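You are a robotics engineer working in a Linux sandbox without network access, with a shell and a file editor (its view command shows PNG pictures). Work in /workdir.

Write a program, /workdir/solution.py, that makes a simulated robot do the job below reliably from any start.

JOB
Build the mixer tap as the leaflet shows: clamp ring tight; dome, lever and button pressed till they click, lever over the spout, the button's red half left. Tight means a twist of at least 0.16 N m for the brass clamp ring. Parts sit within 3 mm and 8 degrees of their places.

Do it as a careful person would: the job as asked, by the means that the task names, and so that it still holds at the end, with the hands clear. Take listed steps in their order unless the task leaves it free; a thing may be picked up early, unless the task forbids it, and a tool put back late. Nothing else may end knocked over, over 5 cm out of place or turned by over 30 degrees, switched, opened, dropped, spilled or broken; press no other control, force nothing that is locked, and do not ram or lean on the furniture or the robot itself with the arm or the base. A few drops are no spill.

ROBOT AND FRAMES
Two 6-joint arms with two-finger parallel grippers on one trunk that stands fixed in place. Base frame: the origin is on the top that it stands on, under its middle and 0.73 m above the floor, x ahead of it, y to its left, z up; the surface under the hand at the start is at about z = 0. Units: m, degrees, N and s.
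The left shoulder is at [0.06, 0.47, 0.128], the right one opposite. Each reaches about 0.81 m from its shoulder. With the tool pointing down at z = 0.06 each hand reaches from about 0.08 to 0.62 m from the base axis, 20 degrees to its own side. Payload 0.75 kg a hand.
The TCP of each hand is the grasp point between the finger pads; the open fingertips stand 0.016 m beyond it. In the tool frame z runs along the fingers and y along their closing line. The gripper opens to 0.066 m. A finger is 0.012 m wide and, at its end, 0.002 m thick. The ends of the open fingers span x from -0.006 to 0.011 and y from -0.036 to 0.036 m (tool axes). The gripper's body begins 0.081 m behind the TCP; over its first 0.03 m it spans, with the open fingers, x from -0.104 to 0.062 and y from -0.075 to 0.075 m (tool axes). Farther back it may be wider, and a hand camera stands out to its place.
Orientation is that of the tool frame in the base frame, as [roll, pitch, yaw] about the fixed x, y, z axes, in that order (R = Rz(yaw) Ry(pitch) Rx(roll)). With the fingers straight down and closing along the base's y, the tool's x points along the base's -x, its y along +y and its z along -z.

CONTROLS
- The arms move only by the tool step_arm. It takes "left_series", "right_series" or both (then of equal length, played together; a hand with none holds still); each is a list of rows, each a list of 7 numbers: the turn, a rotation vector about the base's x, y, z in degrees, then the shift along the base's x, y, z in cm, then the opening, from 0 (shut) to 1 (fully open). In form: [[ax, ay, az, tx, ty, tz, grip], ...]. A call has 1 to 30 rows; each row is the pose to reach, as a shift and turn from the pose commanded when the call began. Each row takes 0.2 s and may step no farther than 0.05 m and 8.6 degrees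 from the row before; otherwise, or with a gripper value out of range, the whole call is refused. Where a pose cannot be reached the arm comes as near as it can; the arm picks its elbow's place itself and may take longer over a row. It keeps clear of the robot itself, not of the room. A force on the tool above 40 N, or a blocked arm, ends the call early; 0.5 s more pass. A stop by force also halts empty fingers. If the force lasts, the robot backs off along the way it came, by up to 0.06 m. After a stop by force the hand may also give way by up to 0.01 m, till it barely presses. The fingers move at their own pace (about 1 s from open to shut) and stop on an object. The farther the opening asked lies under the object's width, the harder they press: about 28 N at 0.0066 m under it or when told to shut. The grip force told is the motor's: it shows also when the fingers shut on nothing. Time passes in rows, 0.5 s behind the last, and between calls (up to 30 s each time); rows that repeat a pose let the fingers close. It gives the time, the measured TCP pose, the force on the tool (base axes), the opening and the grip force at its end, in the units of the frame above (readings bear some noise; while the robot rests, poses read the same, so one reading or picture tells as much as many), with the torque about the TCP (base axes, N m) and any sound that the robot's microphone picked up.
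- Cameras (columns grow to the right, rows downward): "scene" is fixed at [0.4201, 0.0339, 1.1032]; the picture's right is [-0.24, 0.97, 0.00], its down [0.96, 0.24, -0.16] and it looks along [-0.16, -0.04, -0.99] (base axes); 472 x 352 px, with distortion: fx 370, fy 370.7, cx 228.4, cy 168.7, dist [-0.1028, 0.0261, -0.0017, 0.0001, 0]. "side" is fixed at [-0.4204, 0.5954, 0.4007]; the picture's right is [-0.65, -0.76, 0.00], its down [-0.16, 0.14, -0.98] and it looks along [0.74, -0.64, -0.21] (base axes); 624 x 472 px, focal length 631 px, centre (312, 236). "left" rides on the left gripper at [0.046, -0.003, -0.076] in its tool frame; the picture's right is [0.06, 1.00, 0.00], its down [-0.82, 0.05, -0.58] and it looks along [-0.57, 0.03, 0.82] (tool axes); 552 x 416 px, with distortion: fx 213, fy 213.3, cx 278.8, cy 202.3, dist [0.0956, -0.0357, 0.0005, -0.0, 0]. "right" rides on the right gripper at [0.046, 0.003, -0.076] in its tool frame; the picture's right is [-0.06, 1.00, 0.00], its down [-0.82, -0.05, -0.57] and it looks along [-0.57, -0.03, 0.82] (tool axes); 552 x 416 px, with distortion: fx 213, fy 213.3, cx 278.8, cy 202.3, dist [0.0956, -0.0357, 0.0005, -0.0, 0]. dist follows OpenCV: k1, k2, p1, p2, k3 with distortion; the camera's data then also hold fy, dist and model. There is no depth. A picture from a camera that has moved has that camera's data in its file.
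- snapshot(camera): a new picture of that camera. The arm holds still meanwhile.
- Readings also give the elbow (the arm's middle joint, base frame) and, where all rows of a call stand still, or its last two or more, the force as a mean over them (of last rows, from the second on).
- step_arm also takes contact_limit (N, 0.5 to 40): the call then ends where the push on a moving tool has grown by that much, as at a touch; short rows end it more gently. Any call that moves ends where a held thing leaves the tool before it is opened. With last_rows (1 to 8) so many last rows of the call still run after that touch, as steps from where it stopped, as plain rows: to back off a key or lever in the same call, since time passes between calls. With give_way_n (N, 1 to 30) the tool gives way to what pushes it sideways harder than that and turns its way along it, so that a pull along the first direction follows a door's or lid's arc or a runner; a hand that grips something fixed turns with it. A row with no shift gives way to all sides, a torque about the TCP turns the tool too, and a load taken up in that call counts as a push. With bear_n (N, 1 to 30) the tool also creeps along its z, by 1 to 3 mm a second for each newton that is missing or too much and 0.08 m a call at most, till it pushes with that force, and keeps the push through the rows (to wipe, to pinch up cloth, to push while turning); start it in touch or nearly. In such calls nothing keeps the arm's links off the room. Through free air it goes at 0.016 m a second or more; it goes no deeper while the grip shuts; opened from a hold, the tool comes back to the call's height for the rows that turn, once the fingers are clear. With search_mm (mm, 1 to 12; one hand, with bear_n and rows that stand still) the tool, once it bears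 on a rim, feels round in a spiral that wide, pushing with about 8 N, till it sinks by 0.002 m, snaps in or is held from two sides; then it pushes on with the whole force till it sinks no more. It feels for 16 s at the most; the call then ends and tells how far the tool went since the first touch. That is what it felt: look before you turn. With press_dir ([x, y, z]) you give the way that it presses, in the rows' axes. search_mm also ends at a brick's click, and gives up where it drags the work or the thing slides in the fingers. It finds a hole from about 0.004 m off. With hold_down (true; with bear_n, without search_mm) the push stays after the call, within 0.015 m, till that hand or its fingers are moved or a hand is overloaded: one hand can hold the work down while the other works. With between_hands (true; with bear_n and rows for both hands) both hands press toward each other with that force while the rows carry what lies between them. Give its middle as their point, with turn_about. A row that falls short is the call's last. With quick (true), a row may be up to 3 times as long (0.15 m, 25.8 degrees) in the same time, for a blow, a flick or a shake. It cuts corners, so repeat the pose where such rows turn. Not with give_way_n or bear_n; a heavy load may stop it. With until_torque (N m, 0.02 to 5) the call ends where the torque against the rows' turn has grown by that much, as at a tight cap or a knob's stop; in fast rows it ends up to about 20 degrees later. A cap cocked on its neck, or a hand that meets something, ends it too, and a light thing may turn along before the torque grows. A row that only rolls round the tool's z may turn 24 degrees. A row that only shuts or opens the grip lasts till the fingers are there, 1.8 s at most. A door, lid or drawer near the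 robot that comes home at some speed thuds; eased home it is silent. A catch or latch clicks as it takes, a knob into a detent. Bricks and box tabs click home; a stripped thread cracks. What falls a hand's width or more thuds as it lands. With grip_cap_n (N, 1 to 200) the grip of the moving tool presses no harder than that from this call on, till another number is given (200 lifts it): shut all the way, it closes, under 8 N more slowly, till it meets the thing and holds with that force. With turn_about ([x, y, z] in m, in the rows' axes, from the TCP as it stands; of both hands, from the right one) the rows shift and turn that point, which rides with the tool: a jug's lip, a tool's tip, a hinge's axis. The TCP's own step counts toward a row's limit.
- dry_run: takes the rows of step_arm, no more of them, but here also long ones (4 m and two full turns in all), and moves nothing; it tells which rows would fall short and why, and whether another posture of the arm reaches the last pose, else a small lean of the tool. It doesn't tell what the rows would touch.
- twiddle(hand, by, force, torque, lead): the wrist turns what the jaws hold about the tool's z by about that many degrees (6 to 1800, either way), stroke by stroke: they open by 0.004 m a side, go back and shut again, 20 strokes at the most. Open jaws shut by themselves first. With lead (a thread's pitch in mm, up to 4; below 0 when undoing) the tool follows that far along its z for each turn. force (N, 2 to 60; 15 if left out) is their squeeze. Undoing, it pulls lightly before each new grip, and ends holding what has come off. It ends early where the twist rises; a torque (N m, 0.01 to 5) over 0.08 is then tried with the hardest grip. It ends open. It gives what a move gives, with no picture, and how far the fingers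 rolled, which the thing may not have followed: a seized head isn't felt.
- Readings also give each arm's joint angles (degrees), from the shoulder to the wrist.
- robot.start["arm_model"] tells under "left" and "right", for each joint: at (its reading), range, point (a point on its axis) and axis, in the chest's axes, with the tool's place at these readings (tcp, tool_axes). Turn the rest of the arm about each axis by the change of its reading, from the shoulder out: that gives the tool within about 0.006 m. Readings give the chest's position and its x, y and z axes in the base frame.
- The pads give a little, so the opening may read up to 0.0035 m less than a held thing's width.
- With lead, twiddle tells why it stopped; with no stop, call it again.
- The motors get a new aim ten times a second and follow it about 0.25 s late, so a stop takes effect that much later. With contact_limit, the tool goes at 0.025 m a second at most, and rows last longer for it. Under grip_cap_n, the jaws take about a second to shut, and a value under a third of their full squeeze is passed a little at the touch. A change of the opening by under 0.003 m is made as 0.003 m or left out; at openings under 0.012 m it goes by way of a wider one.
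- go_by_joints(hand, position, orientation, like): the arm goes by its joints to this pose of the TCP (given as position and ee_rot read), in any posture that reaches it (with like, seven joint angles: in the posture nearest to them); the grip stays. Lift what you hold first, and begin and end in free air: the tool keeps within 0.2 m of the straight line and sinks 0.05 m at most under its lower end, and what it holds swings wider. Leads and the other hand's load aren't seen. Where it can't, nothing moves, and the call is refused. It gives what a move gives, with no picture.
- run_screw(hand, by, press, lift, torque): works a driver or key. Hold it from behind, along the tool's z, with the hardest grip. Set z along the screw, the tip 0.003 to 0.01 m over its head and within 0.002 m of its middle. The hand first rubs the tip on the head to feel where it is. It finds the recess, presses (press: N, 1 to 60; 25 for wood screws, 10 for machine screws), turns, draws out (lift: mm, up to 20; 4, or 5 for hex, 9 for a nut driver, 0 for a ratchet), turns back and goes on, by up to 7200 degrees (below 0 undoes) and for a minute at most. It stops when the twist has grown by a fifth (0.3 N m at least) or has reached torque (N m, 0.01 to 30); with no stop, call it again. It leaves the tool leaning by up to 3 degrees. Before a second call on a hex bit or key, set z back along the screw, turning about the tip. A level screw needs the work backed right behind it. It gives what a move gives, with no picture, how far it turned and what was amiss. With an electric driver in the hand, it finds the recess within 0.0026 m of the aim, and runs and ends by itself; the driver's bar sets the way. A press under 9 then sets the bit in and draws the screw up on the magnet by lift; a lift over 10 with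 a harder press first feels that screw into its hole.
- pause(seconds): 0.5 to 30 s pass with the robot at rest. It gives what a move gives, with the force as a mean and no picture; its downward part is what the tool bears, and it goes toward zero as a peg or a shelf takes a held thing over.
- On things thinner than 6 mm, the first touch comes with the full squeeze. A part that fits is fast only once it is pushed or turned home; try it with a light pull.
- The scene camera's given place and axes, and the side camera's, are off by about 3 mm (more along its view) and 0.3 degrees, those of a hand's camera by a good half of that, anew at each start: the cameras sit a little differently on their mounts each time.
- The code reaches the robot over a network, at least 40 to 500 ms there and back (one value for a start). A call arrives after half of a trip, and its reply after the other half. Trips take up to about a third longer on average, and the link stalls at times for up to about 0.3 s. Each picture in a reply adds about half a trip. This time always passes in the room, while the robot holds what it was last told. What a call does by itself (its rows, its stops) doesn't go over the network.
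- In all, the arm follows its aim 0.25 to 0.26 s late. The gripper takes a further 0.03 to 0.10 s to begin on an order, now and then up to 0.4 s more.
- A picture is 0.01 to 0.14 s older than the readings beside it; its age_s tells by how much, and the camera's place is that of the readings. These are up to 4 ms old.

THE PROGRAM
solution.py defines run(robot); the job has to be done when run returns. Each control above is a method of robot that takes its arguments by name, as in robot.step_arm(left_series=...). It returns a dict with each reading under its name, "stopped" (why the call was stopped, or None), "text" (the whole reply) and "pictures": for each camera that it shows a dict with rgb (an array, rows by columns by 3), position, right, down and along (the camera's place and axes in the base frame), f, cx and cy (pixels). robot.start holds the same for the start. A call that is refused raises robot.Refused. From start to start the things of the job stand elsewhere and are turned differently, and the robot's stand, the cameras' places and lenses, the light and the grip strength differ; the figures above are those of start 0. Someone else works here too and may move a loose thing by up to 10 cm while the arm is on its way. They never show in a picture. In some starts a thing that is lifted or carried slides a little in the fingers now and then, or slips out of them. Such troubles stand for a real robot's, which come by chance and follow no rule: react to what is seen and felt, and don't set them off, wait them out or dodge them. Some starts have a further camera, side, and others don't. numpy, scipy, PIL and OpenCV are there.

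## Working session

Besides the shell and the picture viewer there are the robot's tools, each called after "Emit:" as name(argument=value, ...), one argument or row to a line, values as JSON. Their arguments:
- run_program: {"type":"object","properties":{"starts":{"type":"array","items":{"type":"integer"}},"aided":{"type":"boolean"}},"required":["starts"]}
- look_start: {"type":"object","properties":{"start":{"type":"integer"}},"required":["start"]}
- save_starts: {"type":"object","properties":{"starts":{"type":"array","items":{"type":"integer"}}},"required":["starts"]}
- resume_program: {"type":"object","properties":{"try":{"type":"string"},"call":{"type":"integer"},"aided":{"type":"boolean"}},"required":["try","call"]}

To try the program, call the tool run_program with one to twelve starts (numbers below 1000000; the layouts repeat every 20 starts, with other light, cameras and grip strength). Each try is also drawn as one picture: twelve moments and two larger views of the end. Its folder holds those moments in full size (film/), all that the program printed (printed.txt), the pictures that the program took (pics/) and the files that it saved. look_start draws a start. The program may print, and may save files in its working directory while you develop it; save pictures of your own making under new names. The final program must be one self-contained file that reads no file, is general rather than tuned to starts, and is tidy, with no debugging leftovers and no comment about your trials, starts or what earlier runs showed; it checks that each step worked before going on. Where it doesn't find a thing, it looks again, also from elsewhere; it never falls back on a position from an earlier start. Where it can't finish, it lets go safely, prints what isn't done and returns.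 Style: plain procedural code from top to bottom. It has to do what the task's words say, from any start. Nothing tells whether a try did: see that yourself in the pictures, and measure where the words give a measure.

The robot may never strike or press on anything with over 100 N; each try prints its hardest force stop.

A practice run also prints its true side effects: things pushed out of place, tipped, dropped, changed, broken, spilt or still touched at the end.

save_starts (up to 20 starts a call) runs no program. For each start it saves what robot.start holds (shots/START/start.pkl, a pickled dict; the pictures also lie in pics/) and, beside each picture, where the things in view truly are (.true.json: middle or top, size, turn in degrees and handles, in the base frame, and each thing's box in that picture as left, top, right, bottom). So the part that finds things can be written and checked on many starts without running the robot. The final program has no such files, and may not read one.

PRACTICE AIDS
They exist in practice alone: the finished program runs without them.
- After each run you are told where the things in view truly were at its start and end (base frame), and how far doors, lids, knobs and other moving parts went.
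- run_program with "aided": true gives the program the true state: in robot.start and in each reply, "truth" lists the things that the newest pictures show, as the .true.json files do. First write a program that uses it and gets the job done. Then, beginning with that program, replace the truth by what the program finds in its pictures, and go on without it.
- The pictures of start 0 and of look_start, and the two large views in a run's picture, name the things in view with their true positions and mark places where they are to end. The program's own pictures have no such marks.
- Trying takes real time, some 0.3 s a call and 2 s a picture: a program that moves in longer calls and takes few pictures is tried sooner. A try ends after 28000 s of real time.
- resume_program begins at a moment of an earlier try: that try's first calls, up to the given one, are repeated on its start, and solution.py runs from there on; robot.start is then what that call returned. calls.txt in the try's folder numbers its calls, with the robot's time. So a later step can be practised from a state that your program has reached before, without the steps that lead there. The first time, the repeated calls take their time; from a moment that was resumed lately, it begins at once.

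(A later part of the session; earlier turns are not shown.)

```bash
cd /workdir && cat dev/g_steps.py
```

```text
# ---------------------------------------------------------------- the parts and how they are handled

def part(model, sure, pad, width, squeeze, over, gate, inside, release, seat, yaw=None, x=0.0, press=None):
    """How a part is handled, from millimetres and newtons.

    sure: the likeness from which it counts as seen. pad, width, squeeze: the height on it, the width and
    the force of the grip. Heights of its foot on the tap: over what is there already, at the gate where it
    has to be lined up, where it is surely inside, where it is let go, and in its seat. yaw, x: its turn
    (None if it is round) and its place. press: the opening and the height at which fingertips push it home."""
    return dict(model=model, sure=sure, pad=pad * MM, width=width * MM, squeeze=squeeze, over=over * MM,
                gate=gate * MM, inside=inside * MM, release=release * MM, seat=seat * MM, yaw=yaw, x=x * MM,
                press=press and np.array(press) * MM)


PARTS = {
    "foot seal": part(SEAL, 0.62, 7, 34, 6, 112, 112, 113, 108, 82),
    "cartridge": part(CARTRIDGE, 0.6, 52, 9, 60, 119, 119, 106, 90, 90, yaw=-90 * DEG, press=(2, 62)),
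    "clamp ring": part(RING, 0.37, 9, 48, 60, 152, 119, 115.5, 111, 106),
    "dome": part(DOME, 0.5, 11, 54, 60, 152, 127, 123.5, 101, 100, press=(33, 35)),
    "limiter ring": part(LIMITER, 0.42, 6.5, 23.5, 20, 152, 152, 148.5, 139, 134),
    "lever": part(LEVER, 0.52, 9, 44, 60, 152, 146, 142.5, 136, 135, yaw=-90 * DEG, press=(9, 30)),
    "button": part(BUTTON, 0.3, 12, 18, 60, 165, 165, 163.5, 161, 159, yaw=-90 * DEG, press=(4, 14)),
    "waste rod": part(ROD, 0.65, 84, 14, 60, 62, 60, 56.5, 46, 18, x=50),
}
CLICKING = ("dome", "lever", "button")
# The parts that go on another part: which, and at what height on it.
GUIDES = {"clamp ring": ("cartridge", 0.043), "button": ("lever", 0.03)}
PAD = np.array([0.003, 0, 0.012])   # where the fingers touch, in the tool's frame
ALL_ROUND = np.arange(0, 360, 15) * DEG
LEANS = np.array([0, 10, -10, 18, -18, 25, -25, 31, 37, 43, 50]) * DEG
FALLEN, UPTURNED = 35 * DEG, 115 * DEG
RELEASE = 0.011   # how much wider than a part the fingers open to let it go


def grips_for(name, height, width, leans, yaws=ALL_ROUND):
    """The grips at which no other piece of the part, such as a lever's arm, is in the fingers' way."""
    grips = []
    for lean, yaw in product(leans, yaws):
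        grip = hand_down([0, 0, height], yaw) @ turn([0, -lean, 0]) @ shift(*-PAD)
        x, y, z = apply(inverse(grip), PARTS[name]["model"]["edges"][:, :3]).T
        back = FINGERTIP + 2 * MM - z
        if not np.any((np.abs(y) > width / 2 + 0.5 * MM) & (back > 0) & (np.abs(x - PAD[0]) < 7 * MM + 0.45 * back)):
            grips.append(grip)
    return grips


def seat_of(room, name, height="seat"):
    spec = PARTS[name]
    return room["tap"] @ shift(spec["x"], 0, spec[height]) @ spin(spec["yaw"] or 0.0)


def turning_of(name):
    """How far, in degrees, a fit may turn the part about its axis."""
    return 5 if name in ("lever", "cartridge") else 0.1


# ---------------------------------------------------------------- looking

def look_at(room, point, distance=0.12, leans=(0, 18, 35), sides=ALL_ROUND):
    """A view of a point, if it can be from another side than before, and the arm that has taken it."""
    used = [yaw for spot, yaw in room["looks"] if np.linalg.norm(spot - point) < 0.03]
    for unlike in np.array([70, 40, 20, -1]) * DEG:
        yaws = [yaw for yaw in sides if all(abs(wrapped(yaw - old)) > unlike for old in used)]
        poses = [hand_down([0, 0, 0], yaw) @ turn([0, -lean * DEG, 0]) @ shift(0.3 * distance - 0.02, 0, -distance)
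                 for lean in leans for yaw in yaws]
        least, arm, pose, _ = easiest(room, None, 0.066, poses, None, [(shift(*point), 0)])
        if least < (4 if unlike > 0 else np.inf):
            room["looks"].append((point, heading(pose)))
            arm["grip"] = 1.0
            travel(room, arm, shift(*point) @ pose)
            return look(arm), arm
    raise Setback("no hand can get a look at it")


def look_at_tap(arm):
    """A view near the tap, and what has to be added to the hand's pose to match it."""
    view = look(arm)
    sight_board(arm, view)
    return view, view["tool"] @ inverse(true_pose(arm))


def look_from_above(room):
    """The scene camera's view with both hands out of the way."""
    for arm in room["arms"]:
        if not arm["parked"]:
            park(room, arm)
    view = as_view(room["robot"].snapshot(camera="scene")["pictures"]["scene"])
    view["pose"] = room["scene offset"] @ view["pose"]
    return view


def calibrate(room, arm):
    """Has the arm look at its fingers, and at the tap's board from several sides."""
    sight_fingers(arm, look(arm))
    seen = 0
    for x, y, z, yaw in ((-0.02, 0.05, 0.24, 90), (-0.04, 0.04, 0.17, 45), (0, 0.03, 0.17, 135),
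                         (0, 0, 0.2, 180), (-0.02, 0.1, 0.16, 90), (0, 0, 0.17, 20)):
        pose = within_reach(arm, room["tap"] @ hand_down([x, y * arm["side"], z], -yaw * arm["side"] * DEG))
        if np.isfinite(strain(arm, obstacles(room), hand_balls(0.066), pose, 0)):
            travel(room, arm, pose)
            seen += sight_board(arm, look(arm))
    trace("calibrated", seen, arm["fix"][14:16] / MM, arm["fix"][16] / DEG)
    if seen < 3:
        raise Setback("the tap's board is not seen")


def survey(room):
    """Finds the tap, calibrates both arms on it, and notes what stands on the table."""
    scene = look_from_above(room)
    views = [scene] + [as_view(room["robot"].start["pictures"][arm["name"]]) for arm in room["arms"]]
    taps = [find_tap(view) for view in views]
    if all(tap is None for tap in taps):
        raise Setback("the tap is not seen")
    room["tap"][:] = next(tap for tap in taps if tap is not None)
    room["fixtures"] += tap_blocks(room["tap"]) + find_leaflet(scene)
    left, right = room["arms"]
    calibrate(room, right)
    room["tap"][:] = inverse(footing(right, right["fix"])) @ room["tap"]
    right["fix"][14:] = 0
    if taps[0] is not None:
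        room["scene offset"] = room["tap"] @ inverse(taps[0])
    scene["pose"] = room["scene offset"] @ scene["pose"]
    calibrate(room, left)
    base = shift(*np.mean([right["fix"][14:16], left["fix"][14:16], room["scene offset"][:2, 3]], axis=0))
    room["fixtures"] = robot_blocks(room["arms"], base) + tap_blocks(room["tap"]) + find_leaflet(scene)
    room["stands"] = find_stands(cleared(room, scene))
    for name in ("clamp ring", "limiter ring", "dome", "lever", "cartridge", "foot seal", "button"):
        for score, pose in sightings(room, cleared(room, scene, room["places"]), name)[:1]:
            trace("survey", name, score, vs(name, pose))
            if score > PARTS[name]["sure"]:
                room["places"][name] = pose
    locate(room, "waste rod")


def refine(room, view, name, pose):
    """The pose of a part that rests near this pose, perhaps leaning on something; and the edges' share."""
    model = PARTS[name]["model"]
    turning = 5 if FALLEN < tilt(pose) < np.pi - FALLEN else turning_of(name)
    pose = red_side(view, name, pose)
    others = [] if on_even_ground(room, name, pose) else [raised(pose, 0.002)]
    pose, share = best_fit(view, model, pose, leeway((2, 2, 0.3), (0.3, 0.3, turning)), others,
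                           leeway((3, 3, 4), (12, 12, turning)), model["middle"][2])
    return red_side(view, name, pose), share


def sight_part(room, view, name, before):
    """The part's pose in a close view, where it was seen at this pose a moment ago."""
    score, shifted = shifted_to_match(cleared(room, view), name, before, 0.012)
    loose, shown = lowest(name, before) < 2 * BOARD_TOP, score > 0.7 * PARTS[name]["sure"]
    pose, share = refine(room, view, name, before)
    moved = refine(room, view, name, shifted)
    if loose and shown and moved[1] > share + 0.04:
        pose, share = moved
    trace("sight", score, share, vs(name, pose))
    if loose and not shown and share < 0.5 or np.linalg.norm(difference(pose, before)[3:]) > 30 * DEG:
        raise Setback("it has moved")
    return pose


def fallen_rests(room, name):
    """How else than upright the part may rest, once it has been seen somewhere or sought in vain."""
    return list(PARTS[name]["model"]["rests"]) if room["times"][name, "seen"] + room["times"][name, "lost"] else []


def weigh_up(room, view, name, matches):
    """The matches whose edges the view shows, too: the merit and the refined pose of each, the best first."""
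    found = []
    for score, pose in matches:
        pose, share = refine(room, view, name, pose)
        share = 0.5 if name == "waste rod" else share   # a thin mirror's edges tell little
        if share > (0.38 if tilt(pose) > FALLEN else 0.25):
            found.append((score + share, pose))
    found.sort(key=lambda one: -one[0])
    trace("inspect", name, *["%d: %.2f" % (round(tilt(p) / DEG), m) for m, p in found[:5]], vs(name, found[0][1]) if found else "")
    return found[:6]


def inspect(room, name, point):
    """The part's pose if a close look finds it near the point; where it may have fallen, a second look
    from another side decides how it rests. Notes what stands round it, too."""
    view = look_at(room, point)[0]
    for other in list(PARTS)[:-1]:
        if other != name and other not in room["done"]:
            score, pose = best_match(room, cleared(room, view), other, rest_poses(other), point, 0.09)
            if score > PARTS[other]["sure"] + 0.15:
                room["places"][other] = pose
    view, likelier = cleared(room, view, room["places"]), 0.05 if room["times"][name, "taken"] else 0.2
    if name == "clamp ring":   # upturned, it still looks much like an upright one
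        likelier -= 0.2
    matches = [(score + likelier, pose) for score, pose in best_matches(room, view, name, *UPRIGHT, point)
               if name != "waste rod" or in_stand(room, view, pose)]
    matches += [match for rest in fallen_rests(room, name) for match in best_matches(room, view, name, rest, point)]
    found = weigh_up(room, view, name, matches)
    if any(tilt(pose) > FALLEN and merit > found[0][0] - 0.4 for merit, pose in found):
        view = cleared(room, look_at(room, middle_of(name, found[0][1]), 0.08)[0], room["places"])
        matches = [(merit, *shifted_to_match(view, name, pose, 0.016)) for merit, pose in found]
        found = weigh_up(room, view, name, [(merit + score, pose) for merit, score, pose in matches])
    return found[0][1] if found else None


def in_stand(room, view, pose):
    wood = share_of(view, "wood", ground_grid(at_height(pose, STAND_TOP), 0.01, 0.002))
    return wood > 0.4 and not ground_at(room, pose[:3, 3])


def leads(room, name, last):
    """Points where the part may be: where it was last, then what the scene camera and the hands see."""
    if last is not None:
        yield last
    if name == "waste rod":
        yield from (np.array([*stand[:2], 0.06]) for stand in list(room["stands"]))
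    spots = [apply(room["tap"], [x, y, 0]) for x in (-0.29, -0.09, 0.11) for y in (-0.36, -0.14, 0.14, 0.36)]
    spots.sort(key=lambda spot: np.linalg.norm(spot - (0 if last is None else last)))
    for spot in [None] + spots:
        try:
            view = look_from_above(room) if spot is None else look_at(room, spot, 0.21)[0]
        except Setback:
            continue
        view = cleared(room, view, room["places"])
        if name == "waste rod":
            yield from (np.array([*stand[:2], 0.06]) for stand in find_stands(view))
        for rests in ([] if name == "waste rod" else UPRIGHT, fallen_rests(room, name)):
            for score, pose in sightings(room, view, name, rests)[:3]:
                trace("lead", score, pose[:3, 3] / MM)
                if score > PARTS[name]["sure"] * (0.5 if spot is None else 0.85):
                    yield middle_of(name, pose)


def locate(room, name):
    """Finds the part on the table, passing over what has been taken for it again and again in vain."""
    last, tried = room["places"].pop(name, None), []
    room["times"][name, "seen"] += last is not None
    for point in leads(room, name, None if last is None else middle_of(name, last)):
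        if sum(np.linalg.norm(point[:2] - other) < 0.02 for other in tried) > 1:
            continue
        tried.append(point[:2])
        try:
            pose = inspect(room, name, point)
        except Setback:
            continue
        if pose is not None and sum(apart(pose, earlier) < 0.012 for earlier in room["found"][-4:]) < 4:
            room["found"].append(pose)
            room["places"][name] = pose
            if name == "waste rod" and tilt(pose) < FALLEN:
                stand = shift(*pose[:2, 3]) @ spin(heading(room["tap"]))
                room["stands"] = [one for one in room["stands"] if np.linalg.norm(one[:2] - pose[:2, 3]) > 0.03] \
                    + [block(stand, 0, 0, 0.014, 0.014, 0, STAND_TOP), block(stand, 0, 0, 0.014, 0.024, 0, 0.004)]
            return pose
    room["times"][name, "lost"] += 1
    room["found"] = []
    raise Setback("it is nowhere to be seen")


def find_lug(room, pose):
    """The cartridge's pose with its true turn, for which a hand goes round it till the lug shows; else None."""
    turns = np.arange(0, 360, 3) * DEG
    signs, room["looks"] = 0 * turns, []
    for leans in [(18, 30)] * 4 + [(0, 18)] * 3:
        view = look_at(room, middle_of("cartridge", pose), 0.1, leans)[0]
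        pose = room["places"]["cartridge"] = sight_part(room, view, "cartridge", pose)
        signs += ndimage.uniform_filter1d(lug_signs(view, pose, turns), 3, mode="wrap")
        pose = pose @ spin(turns[signs.argmax()] - heading(pose))
        rival = signs[np.abs(wrapped(turns - heading(pose))) > 35 * DEG].max()
        trace("lug", signs.max(), rival, vs("cartridge", pose))
        if signs.max() > max(0.45, rival + 0.35):
            return refine(room, view, "cartridge", pose)[0]
    return None


def perches(room, view, name):
    """Guesses at how the part may sit cocked on the tap, or half way in."""
    model = PARTS[name]["model"]
    for height, lean in (("gate", 0), ("gate", 18 * DEG), ("gate", 36 * DEG), ("inside", 12 * DEG)):
        middle = seat_of(room, name, height) @ shift(*model["middle"])
        for way in ALL_ROUND[::3] if lean else [0]:
            step = [0, 0, -0.5 * np.sin(lean) * model["walls"][0, 0], lean * np.cos(way), lean * np.sin(way), 0]
            pose = nudged(middle, np.array(step)) @ shift(*-model["middle"])
            yield shifted_to_match(view, name, pose, 0.014, margin=False)[1]


def sight_in_tube(room):
    """The rod's pose if a look from the side shows its knob over the tube, against the board; else None."""
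    seat, sides = seat_of(room, "waste rod"), ALL_ROUND[np.abs(np.sin(ALL_ROUND)) > 0.8] + heading(room["tap"])
    view, arm = look_at(room, apply(seat, [0, 0, 0.07]), 0.08, (0, -15, -30, 37, 45), sides)
< truncated lines 287-427 >
...at_height(aim, max(aim[2, 3], held_pose(arm)[2, 3] + 0.003) + 0.002), held["pose"], 2 * MM, 2 * MM)
    raise Setback("it does not go in")


def let_go(room, arm):
    """Opens the fingers and lifts them clear of the part."""
    name, width = arm["held"]["name"], arm["held"]["width"]
    pose = room["places"][name] = held_pose(arm)
    arm["held"], room["looks"] = None, []
    set_grip(arm, width + RELEASE)
    move(arm, within_reach(arm, at_height(true_pose(arm), highest(name, pose) + 0.032)), 0.012)
    if arm["width"] < width:   # the fingertips have wedged themselves in the bore's mouth
        set_grip(arm, width)


def free_places(room, name, pose, count=14):
    """This pose of the part, set on the table at its clearest spots and turned every way."""
    blocks = obstacles(room, name)[1:]
    space = {(x, y): gaps(blocks, np.array([[x, y, 0, 0]])).min()
             for x in np.arange(0.1, 0.5, 0.05) for y in np.arange(-0.36, 0.37, 0.06)}
    spots = sorted((spot for spot in space if space[spot] > 0.04),
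                   key=lambda spot: 0.1 * np.hypot(spot[0] - 0.3, abs(spot[1]) - 0.25) - min(space[spot], 0.1))
    pose = shift(*-middle_of(name, pose)[:2], -lowest(name, pose)) @ pose
    corners = np.c_[PARTS[name]["model"]["corners"], np.zeros(len(PARTS[name]["model"]["corners"]))]
    places = [shift(*spot) @ spin(yaw) @ pose for spot in spots[:count] for yaw in ALL_ROUND[::2]]
    return [(place, 0.04) for place in places if gaps(blocks, carried(corners, place)).min() > 0.015]


def put_down(room, arm, goal):
    travel(room, arm, raised(goal, 0.025) @ inverse(arm["held"]["pose"]))
    settle(arm, raised(goal, 0.005), arm["held"]["pose"], 0.01, 2 * MM)
    dip(arm, held_pose(arm)[2, 3] - goal[2, 3] + 3 * MM)
    let_go(room, arm)


def lying_poses(name, across):
    """The part on its side, tipped over about a line across it unless it can only lie in its own ways."""
    if name == "lever":
        return [turn([0, angle, 0]) @ spin(roll) for angle, roll in LEVER["rests"] if angle < UPTURNED]
    return [turn(across * angle * DEG) for angle in (90, -90)]


def spare_place(room, arm):
    """Where the held part can be put down: upright or nearly, else on its side, else as it hangs."""
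    name, held = arm["held"]["name"], arm["held"]["pose"]
    standing = [turn(held[1, :3] * angle * DEG) for angle in (0, 15, -15)]
    for rest in standing + lying_poses(name, held[1, :3]) + [held_pose(arm)]:
        places = free_places(room, name, rest)
        goal = easiest(room, None, arm["width"] + RELEASE, [inverse(held)], None, places, [arm])[3]
        if goal is not None:
            return goal
    raise Setback("there is no place to put it down")


def level_grips(name, pose, height, width, leans, slant):
    """Grips of a fallen part in which the hand leans by so many degrees, positive with its camera on
    top, and the fingers close along a line that is level to within slant degrees."""
    return [grip for lean in np.array(leans) * DEG for side in (1, -1)
            for grip in grips_for(name, height, width, [side * tilt(pose) - lean])
            if abs((pose @ grip)[2, 1]) < np.sin(slant * DEG) and (pose @ grip)[2, 2] < 0
            and abs((pose @ grip)[2, 0] - np.sin(lean)) < 0.2]


def easiest_way(room, name, widths, grips, plain, goals):
    """The least strain, the arm, the grip and the goal to move the part with; and whether that is one of
    these goals and not just a spot on the table, reached by a plain grip, from which it is handier to go on."""
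    pose = room["places"][name]
    least, *way = easiest(room, name, widths, grips, (pose, 0.05), goals)
    if least > (10 if tilt(pose) > FALLEN else np.inf if name == "waste rod" else 5):
        ending, arm, grip, _ = easiest(room, name, widths, grips, None, goals)
        places = free_places(room, name, pose if tilt(pose) > FALLEN else np.eye(4), 60) if arm else []
        blocks, balls = obstacles(room, name), hand_balls(0.066)
        onward = np.array([ending + strain(arm, blocks, balls, place @ grip, 0.05) for place, _ in places])
        handy = np.flatnonzero(onward < min(onward.min(initial=np.inf) + 0.8, least - 2.5))
        first, *detour = easiest(room, name, widths, plain, (pose, 0.05), [places[k] for k in handy])
        if first + 2.5 < least:
            return first + 2.5, *detour, False
    return least, *way, True


def choose_way(room, name, height, width, goals):
    """The opening and the easiest way to move the part; in a tight corner with less opening, from more grips."""
    pose = room["places"][name]
    if tilt(pose) < FALLEN:
        grips = plain = grips_for(name, height, width, LEANS)
        many = grips_for(name, height, width, np.arange(-24, 41, 4) * DEG, np.arange(0, 360, 5) * DEG)
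    else:
        leans = (46, 40, 33) if tilt(pose) > 60 * DEG else (33, 20, 10)
        grips = level_grips(name, pose, height, width, leans, 37 if name == "lever" else 12)
        plain = level_grips(name, pose, height, width, (0, 15, -15, 30, -30), 37)
        many = level_grips(name, pose, height, width, range(-40, 50, 5), 50)
    least, best = np.inf, None
    for spare, choice, handicap in ((0.02, plain, 0), (0.008, plain, 1.5), (0.008, many, 1.5)):
        widths = width + np.array([spare, -0.006, RELEASE])
        cost, *way = easiest_way(room, name, widths, grips, choice, goals)
        if cost + handicap < least:
            least, best = cost + handicap, (widths[0], *way)
        if least < 8:
            break
    if best is None:
        raise Setback("no hand can get at it")
    return best


def set_upright(room, name):
    """Takes a fallen part with the hand leaning one way and puts it down leaning the other way. An
    upturned part cannot be turned far enough in one go, and is laid on its side."""
    pose, spec = room["places"][name], PARTS[name]
    height, width = (0.026, 0.035) if name == "cartridge" else (spec["pad"], spec["width"])
    rests = [np.eye(4)]
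    if tilt(pose) > UPTURNED:
        height = min(height, 2 * spec["model"]["middle"][2] - 0.0075)
        rests = lying_poses(name, None) if name == "lever" else [pose]
    goals = [place for rest in rests for place in free_places(room, name, rest)]
    opening, arm, grip, goal, direct = choose_way(room, name, height, width, goals)
    take(room, arm, name, grip, width, opening)
    put_down(room, arm, spare_place(room, arm) if direct else goal)


def bring(room, name):
    """Picks the part up and puts it on the tap, or, where that is too awkward, at a handier spot."""
    spec, pose, seat = PARTS[name], room["places"][name], seat_of(room, name, "release")
    if spec["yaw"] is None and tilt(pose) < FALLEN:
        room["places"][name] = pose @ spin(heading(seat) - heading(pose))
    yaws = ALL_ROUND if spec["yaw"] is None else [0]
    goals = [(seat @ spin(yaw), spec["over"] + 0.02 - spec["release"]) for yaw in yaws]
    opening, arm, grip, goal, direct = choose_way(room, name, spec["pad"], spec["width"], goals)
    take(room, arm, name, grip, spec["width"], opening)
    (put_on if direct else put_down)(room, arm, goal)


def press_home(room, name):
    """Pushes the part down with the fingertips, till it clicks or takes the whole force. Leaning
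    fingertips touch with a corner, which has to be over the middle; further tries go to either side."""
    spec, pose = PARTS[name], room["places"][name]
    width, height = spec["press"]
    upright = shift(*apply(pose, [0, 0, height]))
    aside = (0, 2.5 * MM, -2.5 * MM)[room["times"][name, "pressed"] % 3]
    room["times"][name, "pressed"] += 1
    grips = [hand_down([0, 0, 0], yaw) @ turn([0, -lean, 0]) @ shift(-aside - (0.011 if lean else 0.004), 0, -FINGERTIP)
             for lean in LEANS[LEANS >= 0] for yaw in ALL_ROUND]
    above = (raised(upright, 0.02), 0)
    _, arm, grip, _ = easiest(room, name, width, grips, above, [above])
    if arm is None:
        raise Setback("no hand can get at it")
    touch = upright @ grip
    arm["grip"] = width / 0.066
    travel(room, arm, at_height(touch, max(touch[2, 3], spec["over"] + 0.01) + 0.02))
    set_grip(arm, width, grip_cap_n=200)
    move(arm, raised(touch, 0.012), 0.01)
    touch = inverse(look_at_tap(arm)[1]) @ touch
    settle(arm, raised(touch, 0.003), level=2 * MM)
    dip(arm, 0.008)
    sink(arm, raised(touch, spec["seat"] - pose[2, 3] - 0.006), 33)
    trace("pressed", true_pose(arm)[2, 3] - touch[2, 3] + pose[2, 3], arm["clicks"])
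    move(arm, raised(touch, 0.022), 0.012)


def screw_down(room):
    """Turns the clamp ring clockwise, stroke by stroke; True once it is tight. A ring that binds in
    the first strokes may only be cocked, and does not count as tight yet."""
    axis = room["tap"][:3, 3]
    arm = min(room["arms"], key=lambda one: np.linalg.norm(one["points"][1] - axis))
    start = hand_down(axis + [0, 0, 0.131], bearing(arm, axis) + 120 * DEG) @ shift(-1 * MM)
    arm["grip"] = 1.0
    travel(room, arm, within_reach(arm, raised(start, 0.045)), "cartridge")
    clockwise = -np.sign(forward(arm, arm["joints"])[1][5, 5]) * np.eye(6)[5]
    twist = 0.0
    for _ in range(8):
        move(arm, raised(start, 0.002), 0.012)
        settle(arm, start, near=1 * MM, level=2 * MM)
        set_grip(arm, 0, grip_cap_n=200)
        if abs(arm["width"] - PARTS["clamp ring"]["width"]) > 5 * MM:
            raise Setback("the fingers did not get round it")
        before = fine_joints(arm)
        if not drive(arm, before + clockwise * 228 * DEG, until_torque=0.2):
            for _ in range(8):
                play_rows(arm, [[0, 0, 0, 0, 0, -k * DEG] for k in (1, 2)])
                twist = max(twist, arm["twist"])
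                if twist > 0.36:
                    break
        trace("stroke", (fine_joints(arm) - before) @ clockwise / DEG, twist)
        set_grip(arm, 0.066)
        room["times"]["clamp ring", "turned"] += 1
        if twist > 0.26:
            break
    move(arm, within_reach(arm, raised(true_pose(arm), 0.045)), 0.012)
    return twist > 0.26 and room["times"]["clamp ring", "turned"] >= 4


def recover(room):
    """After a setback: lifts the hand at work, and puts down what it still holds."""
    for arm in room["arms"]:
        if arm["parked"]:
            continue
        ease_off(arm)
        held = arm["held"]
        if held and arm["width"] < 3 * MM:
            room["places"][held["name"]] = raised(held_pose(arm), -lowest(held["name"], held_pose(arm)))
            held = arm["held"] = None
        if not held and arm["grip"] == 0:
            set_grip(arm, arm["width"] + 0.02)
        pose = true_pose(arm)
        height = 0.2 if apart(pose, room["tap"]) < 0.07 else 0.1
        if held and apart(pose, room["tap"]) < 0.07:
            height = pose[2, 3] + PARTS[held["name"]]["over"] + 0.01 - lowest(held["name"], held_pose(arm))
        if pose[2, 3] < height:
            move(arm, within_reach(arm, at_height(pose, height)), 0.012)
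        if held:
            put_down(room, arm, spare_place(room, arm))


# ---------------------------------------------------------------- the job

def is_placed(room, name, pose):
    """Whether the part sits on the tap so that it only has to be pressed or screwed home."""
    spec, seat = PARTS[name], seat_of(room, name)
    if name == "foot seal":   # the cartridge pushes it down the bore
        return apart(pose, seat) < 4 * MM
    slack = min(3.5 + room["times"][name, "taken"], 6.5) if name == "button" else 12   # the others are keyed
    return (apart(pose, seat) < 3.5 * MM and pose[2, 3] < min(spec["inside"], spec["release"] + 0.012) + 1 * MM
            and tilt(pose) < 8 * DEG
            and (spec["yaw"] is None or abs(wrapped(heading(pose) - heading(seat))) < slack * DEG))


def fasten(room, name):
    """Presses or screws the placed part home; True if it is fast."""
    def clicked():
        return sum(arm["clicks"] for arm in room["arms"]) > CLICKING.index(name)
    if name == "clamp ring":
        return screw_down(room)
    if name == "cartridge" and room["places"][name][2, 3] > PARTS[name]["seat"] + 0.0035:
        press_home(room, name)
        return False
    if name in CLICKING and not clicked():
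        press_home(room, name)
        return clicked()
    return True


def advance(room, name, near_tap):
    """Finds where the part is and does the next thing that it needs; True once it is fast."""
    pose = None
    for _ in range(2 * near_tap):
        pose = sight_on_tap(room, name) if pose is None else pose
    if pose is None:
        pose = locate(room, name)
        if name == "cartridge" and tilt(pose) < FALLEN:
            pose = find_lug(room, pose)
    if pose is None or tilt(pose) > FALLEN and name != "waste rod":
        room["places"][name] = room["places"][name] if pose is None else pose
        set_upright(room, name)
        return False
    room["places"][name] = pose
    if is_placed(room, name, pose):
        return fasten(room, name)
    bring(room, name)
    return False


def fit(room, name):
    """One step of the leaflet. It goes on from whatever it finds till the part is fast; False if it never is."""
    near_tap = troubled = False
    for _ in range(16):
        try:
            if troubled:
                recover(room)
            troubled = False
            if advance(room, name, near_tap and (name not in room["places"]
                                                 or apart(room["places"][name], seat_of(room, name)) < 0.06)):
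                room["places"][name] = at_height(room["places"][name], PARTS[name]["seat"])
                return True
        except (Setback, room["robot"].Refused) as setback:
            print(f"{name}: {setback}")
            trace("SETBACK", name, setback)
            troubled = True
        near_tap = True
        if room["times"][name, "lost"] > 1:
            break
    return False


def withdraw(room):
    """Puts down what is still held and takes both hands clear."""
    for _ in range(3):
        try:
            recover(room)
            for arm in room["arms"]:
                park(room, arm)
            return
        except (Setback, room["robot"].Refused) as setback:
            print("Withdrawing:", setback)


def main(robot):
    tap = np.eye(4)
    arms = [new_arm(robot, name, tap) for name in ("left", "right")]
    room = {"robot": robot, "tap": tap, "arms": arms, "fixtures": robot_blocks(arms), "stands": [], "places": {},
            "done": [], "looks": [], "found": [], "times": Counter(), "scene offset": np.eye(4)}
    trace("room", room)
    try:
        survey(room)
        for name in PARTS:
            trace("STEP", name)
            if not fit(room, name):
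                break
            room["done"].append(name)
    except (Setback, robot.Refused) as setback:
        print("Stopped:", setback)
    withdraw(room)
    missing = [name for name in PARTS if name not in room["done"]]
    print("Not done: " + ", ".join(missing) if missing else "The tap is built.")
```

```bash
cd /workdir && sed -n 283,430p dev/g_steps.py
```

```text
def sight_in_tube(room):
    """The rod's pose if a look from the side shows its knob over the tube, against the board; else None."""
    seat, sides = seat_of(room, "waste rod"), ALL_ROUND[np.abs(np.sin(ALL_ROUND)) > 0.8] + heading(room["tap"])
    view, arm = look_at(room, apply(seat, [0, 0, 0.07]), 0.08, (0, -15, -30, 37, 45), sides)
    sight_board(arm, view)
    knob = ground_grid(raised(seat, 0.09), 0.004, 0.001)
    trace("on tap", share_of(view, SHINY, knob), share_of(view, "wood", knob), vs("waste rod", seat))
    return seat if share_of(view, SHINY, knob) > 0.3 + share_of(view, "wood", knob) else None


def sight_on_tap(room, name):
    """The part's pose if it is on the tap, however badly; else None."""
    if name == "waste rod":
        return sight_in_tube(room)
    spec, seat, turning = PARTS[name], seat_of(room, name), turning_of(name)
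    resting = at_height(seat, spec["release"]) if name in ("foot seal", "clamp ring") else seat
    view, arm = look_at(room, middle_of(name, resting), 0.04 + spec["model"]["middle"][2], (0, -15, 15, -30))
    sight_board(arm, view)
    view["in the way"] = [(BODY, room["tap"])]
    straight = [at_height(seat, z) for z in np.arange(spec["seat"] + 0.003, spec["gate"] + 0.002, 0.005)]
    beyond_doubt = 0.27 if name == "foot seal" else 0.55
    for guesses, edges, colours in ((straight, beyond_doubt, 0.37), (perches(room, view, name), 0.48, 0.58),
                                    (straight, 0.27, 0.37)):
        pose, share = best_fit(view, spec["model"], resting, leeway((0.8, 0.8, 2.5), (1, 1, turning)), guesses,
                               leeway((3, 3, 3), (8, 8, 2 * turning)), spec["model"]["middle"][2])
        pose = red_side(view, name, pose)
        shown = likeness(view, spec["model"], pose, margin=False)[0][0]
        if name == "lever":
            shown -= likeness(view, LIMITER, room["places"]["limiter ring"], margin=False)[0][0]
        trace("on tap", shown, share, difference(pose, seat) / np.repeat([MM, DEG], 3), vs(name, pose))
        if share > edges and shown > colours:
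            return pose
        if name == "foot seal" and share_of(view, DARK, ground_grid(seat_of(room, name, "gate"), 0.012, 0.001)) > 0.15:
            return seat
    return None


# ---------------------------------------------------------------- handling

def take(room, arm, name, grip, width, opening):
    """Picks the part up from where it was seen last, by a grip of that width."""
    spec, pose = PARTS[name], room["places"][name]
    clear = highest(name, pose) - apply(pose @ grip, [0, 0, FINGERTIP])[2]
    arm["grip"] = min(1.0, opening / 0.066)
    travel(room, arm, raised(pose @ grip, clear + 0.035))
    for above in (clear + 0.008, min(clear, 0.008)):
        pose = room["places"][name] = sight_part(room, look(arm), name, pose)
        move(arm, raised(pose @ grip, above + 0.003), 0.012)
        settle(arm, raised(pose @ grip, above), near=1.2 * MM, level=5 * MM)
    room["times"][name, "taken"] += 1
    settle(arm, pose @ grip, near=0.9 * MM, tries=5)
    pose = room["places"][name] = sight_part(room, look(arm), name, pose)
    if np.any(np.abs((inverse(true_pose(arm)) @ pose @ grip)[:3, 3]) > [4 * MM, 7 * MM, 4 * MM]):
        raise Setback("the fingers did not get round it")
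    held = inverse(true_pose(arm)) @ pose
    held[1, 3] -= apply(held @ grip, PAD)[1]
    if name == "cartridge" and width == spec["width"]:   # the fingers square its stem up
        held = held @ spin(wrapped(np.arctan2(-held[1, 0], held[1, 1]), np.pi / 2))
    set_grip(arm, 0, grip_cap_n=spec["squeeze"])
    arm["held"] = dict(name=name, pose=held, anchor=held, width=width, pad=apply(grip, PAD)[2])
    del room["places"][name]
    check_held(arm)
    rise = 0.045 if lowest(name, pose) < 2 * BOARD_TOP else spec["over"] + 0.012 - pose[2, 3]
    if name == "waste rod" and tilt(pose) < FALLEN:   # the mouth of its stand sets it straight in the fingers
        move(arm, at_height(pose, STAND_TOP - 0.012) @ inverse(held), 0.008)
        settle(arm, at_height(pose, STAND_TOP - 0.006), held, 0.5 * MM, 2 * MM)
        rise = 0.024
    move(arm, raised(true_pose(arm), rise), 0.015)
    sight_held(arm, look(arm))


def check_held(arm):
    if not 0.75 * arm["held"]["width"] - 1 * MM < arm["width"] < arm["held"]["width"] + 4 * MM:
        raise Setback("it is not in the fingers")


def held_pose(arm):
    return true_pose(arm) @ arm["held"]["pose"]


def sight_held(arm, view):
    """Finds how the part lies in the fingers now."""
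    check_held(arm)
    held = arm["held"]
    guess = view["tool"] @ held["anchor"]
    frame = guess @ spin(np.arctan2(-held["anchor"][1, 0], held["anchor"][1, 1]))   # y along the closing line
    turning = 4 if held["name"] == "lever" else 0.1
    spread, wider = leeway((0.7, 0.5, 2), (1, 1.3, turning), frame), leeway((4, 0.6, 4), (1.5, 8, 2 * turning), frame)
    pose, share = best_fit(view, PARTS[held["name"]]["model"], guess, spread, [guess, view["tool"] @ held["pose"]],
                           wider, held["pad"])
    pose = red_side(view, held["name"], pose)
    trace("held", share, difference(pose, guess) / np.repeat([MM, DEG], 3), vs(held["name"], pose))
    if share > 0.35:
        held["pose"] = inverse(view["tool"]) @ pose
        if np.any(np.abs(difference(pose, guess)) > np.repeat([3 * MM, 3 * DEG], 3)):
            held["anchor"] = held["pose"]


def line_up(room, arm, goal):
    """Brings the held part to the goal, by the look of both. Gives the goal as the arm reckons it."""
    view, offset = look_at_tap(arm)
    sight_held(arm, view)
    name = arm["held"]["name"]
    if name in GUIDES:
        guide, height = GUIDES[name]
        view["in the way"] = [(PARTS[name]["model"], view["tool"] @ arm["held"]["pose"]), (BODY, room["tap"])]
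        spread = leeway((0.8, 0.8, 0.2), (0.1, 0.1, 1))
        pose, share = fit_part(view, PARTS[guide]["model"], room["places"][guide], spread)
        trace("guide", share, difference(pose, room["places"][guide])[:2] / MM, vs(guide, pose))
        pose = pose if share > 0.4 else room["places"][guide]
        goal = shift(*(apply(pose, [0, 0, height]) - room["tap"][:3, 3])[:2]) @ goal
    goal = inverse(offset) @ goal
    if tilt(held_pose(arm)) > 15 * DEG:
        raise Setback("it has turned in the fingers")
    if tilt(held_pose(arm)) > 2.5 * DEG:
        move(arm, raised(goal, 0.005) @ inverse(arm["held"]["pose"]), 0.008)
    settle(arm, goal, arm["held"]["pose"], 0.5 * MM, 2 * MM)
    return goal


def put_on(room, arm, goal):
    """Takes the held part to the tap and lowers it into its place, feeling round where it stands on a rim."""
    held = arm["held"]
    name, spec = held["name"], PARTS[held["name"]]
    travel(room, arm, at_height(goal, spec["over"] + 0.02) @ inverse(held["pose"]))
    sight_held(arm, look_at_tap(arm)[0])
    if spec["over"] > spec["gate"] + 0.01:
        settle(arm, at_height(goal, spec["over"] + 0.015), held["pose"], 1.5 * MM, 8 * MM)
    move(arm, at_height(goal, spec["gate"] + 0.012) @ inverse(held["pose"]), 0.008)
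    settle(arm, at_height(goal, spec["gate"] + 0.006), held["pose"], 1.5 * MM, 3 * MM)
    for x, y in ((0, 0), (0, 0), (1, 0), (-1, 0), (0, 1), (0, -1), (2, 1), (-2, -1), (-1, 2), (1, -2)):
        aim, clicks = line_up(room, arm, shift(x * MM, y * MM) @ at_height(goal, spec["gate"] + 0.003)), arm["clicks"]
        dip(arm, held_pose(arm)[2, 3] - max(spec["release"], spec["gate"] - 0.0055))
        straight = name != "cartridge" or sink(arm, at_height(aim, spec["seat"] - 0.004) @ inverse(held["pose"]), 28)
        sight_held(arm, look(arm))
        trace("dip", held_pose(arm)[2, 3], arm["push"])
        if straight and held_pose(arm)[2, 3] < spec["inside"]:
            if name != "cartridge" and held_pose(arm)[2, 3] > spec["release"] + 0.004:
                sink(arm, at_height(aim, spec["release"]) @ inverse(held["pose"]), TOUCH)
            else:
                ease_off(arm)
            trace("sunk", held_pose(arm)[2, 3])
            if arm["clicks"] > clicks or held_pose(arm)[2, 3] < spec["release"] + 0.016:
                return let_go(room, arm)
        settle(arm, at_height(aim, max(aim[2, 3], held_pose(arm)[2, 3] + 0.003) + 0.002), held["pose"], 2 * MM, 2 * MM)
    raise Setback("it does not go in")
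```

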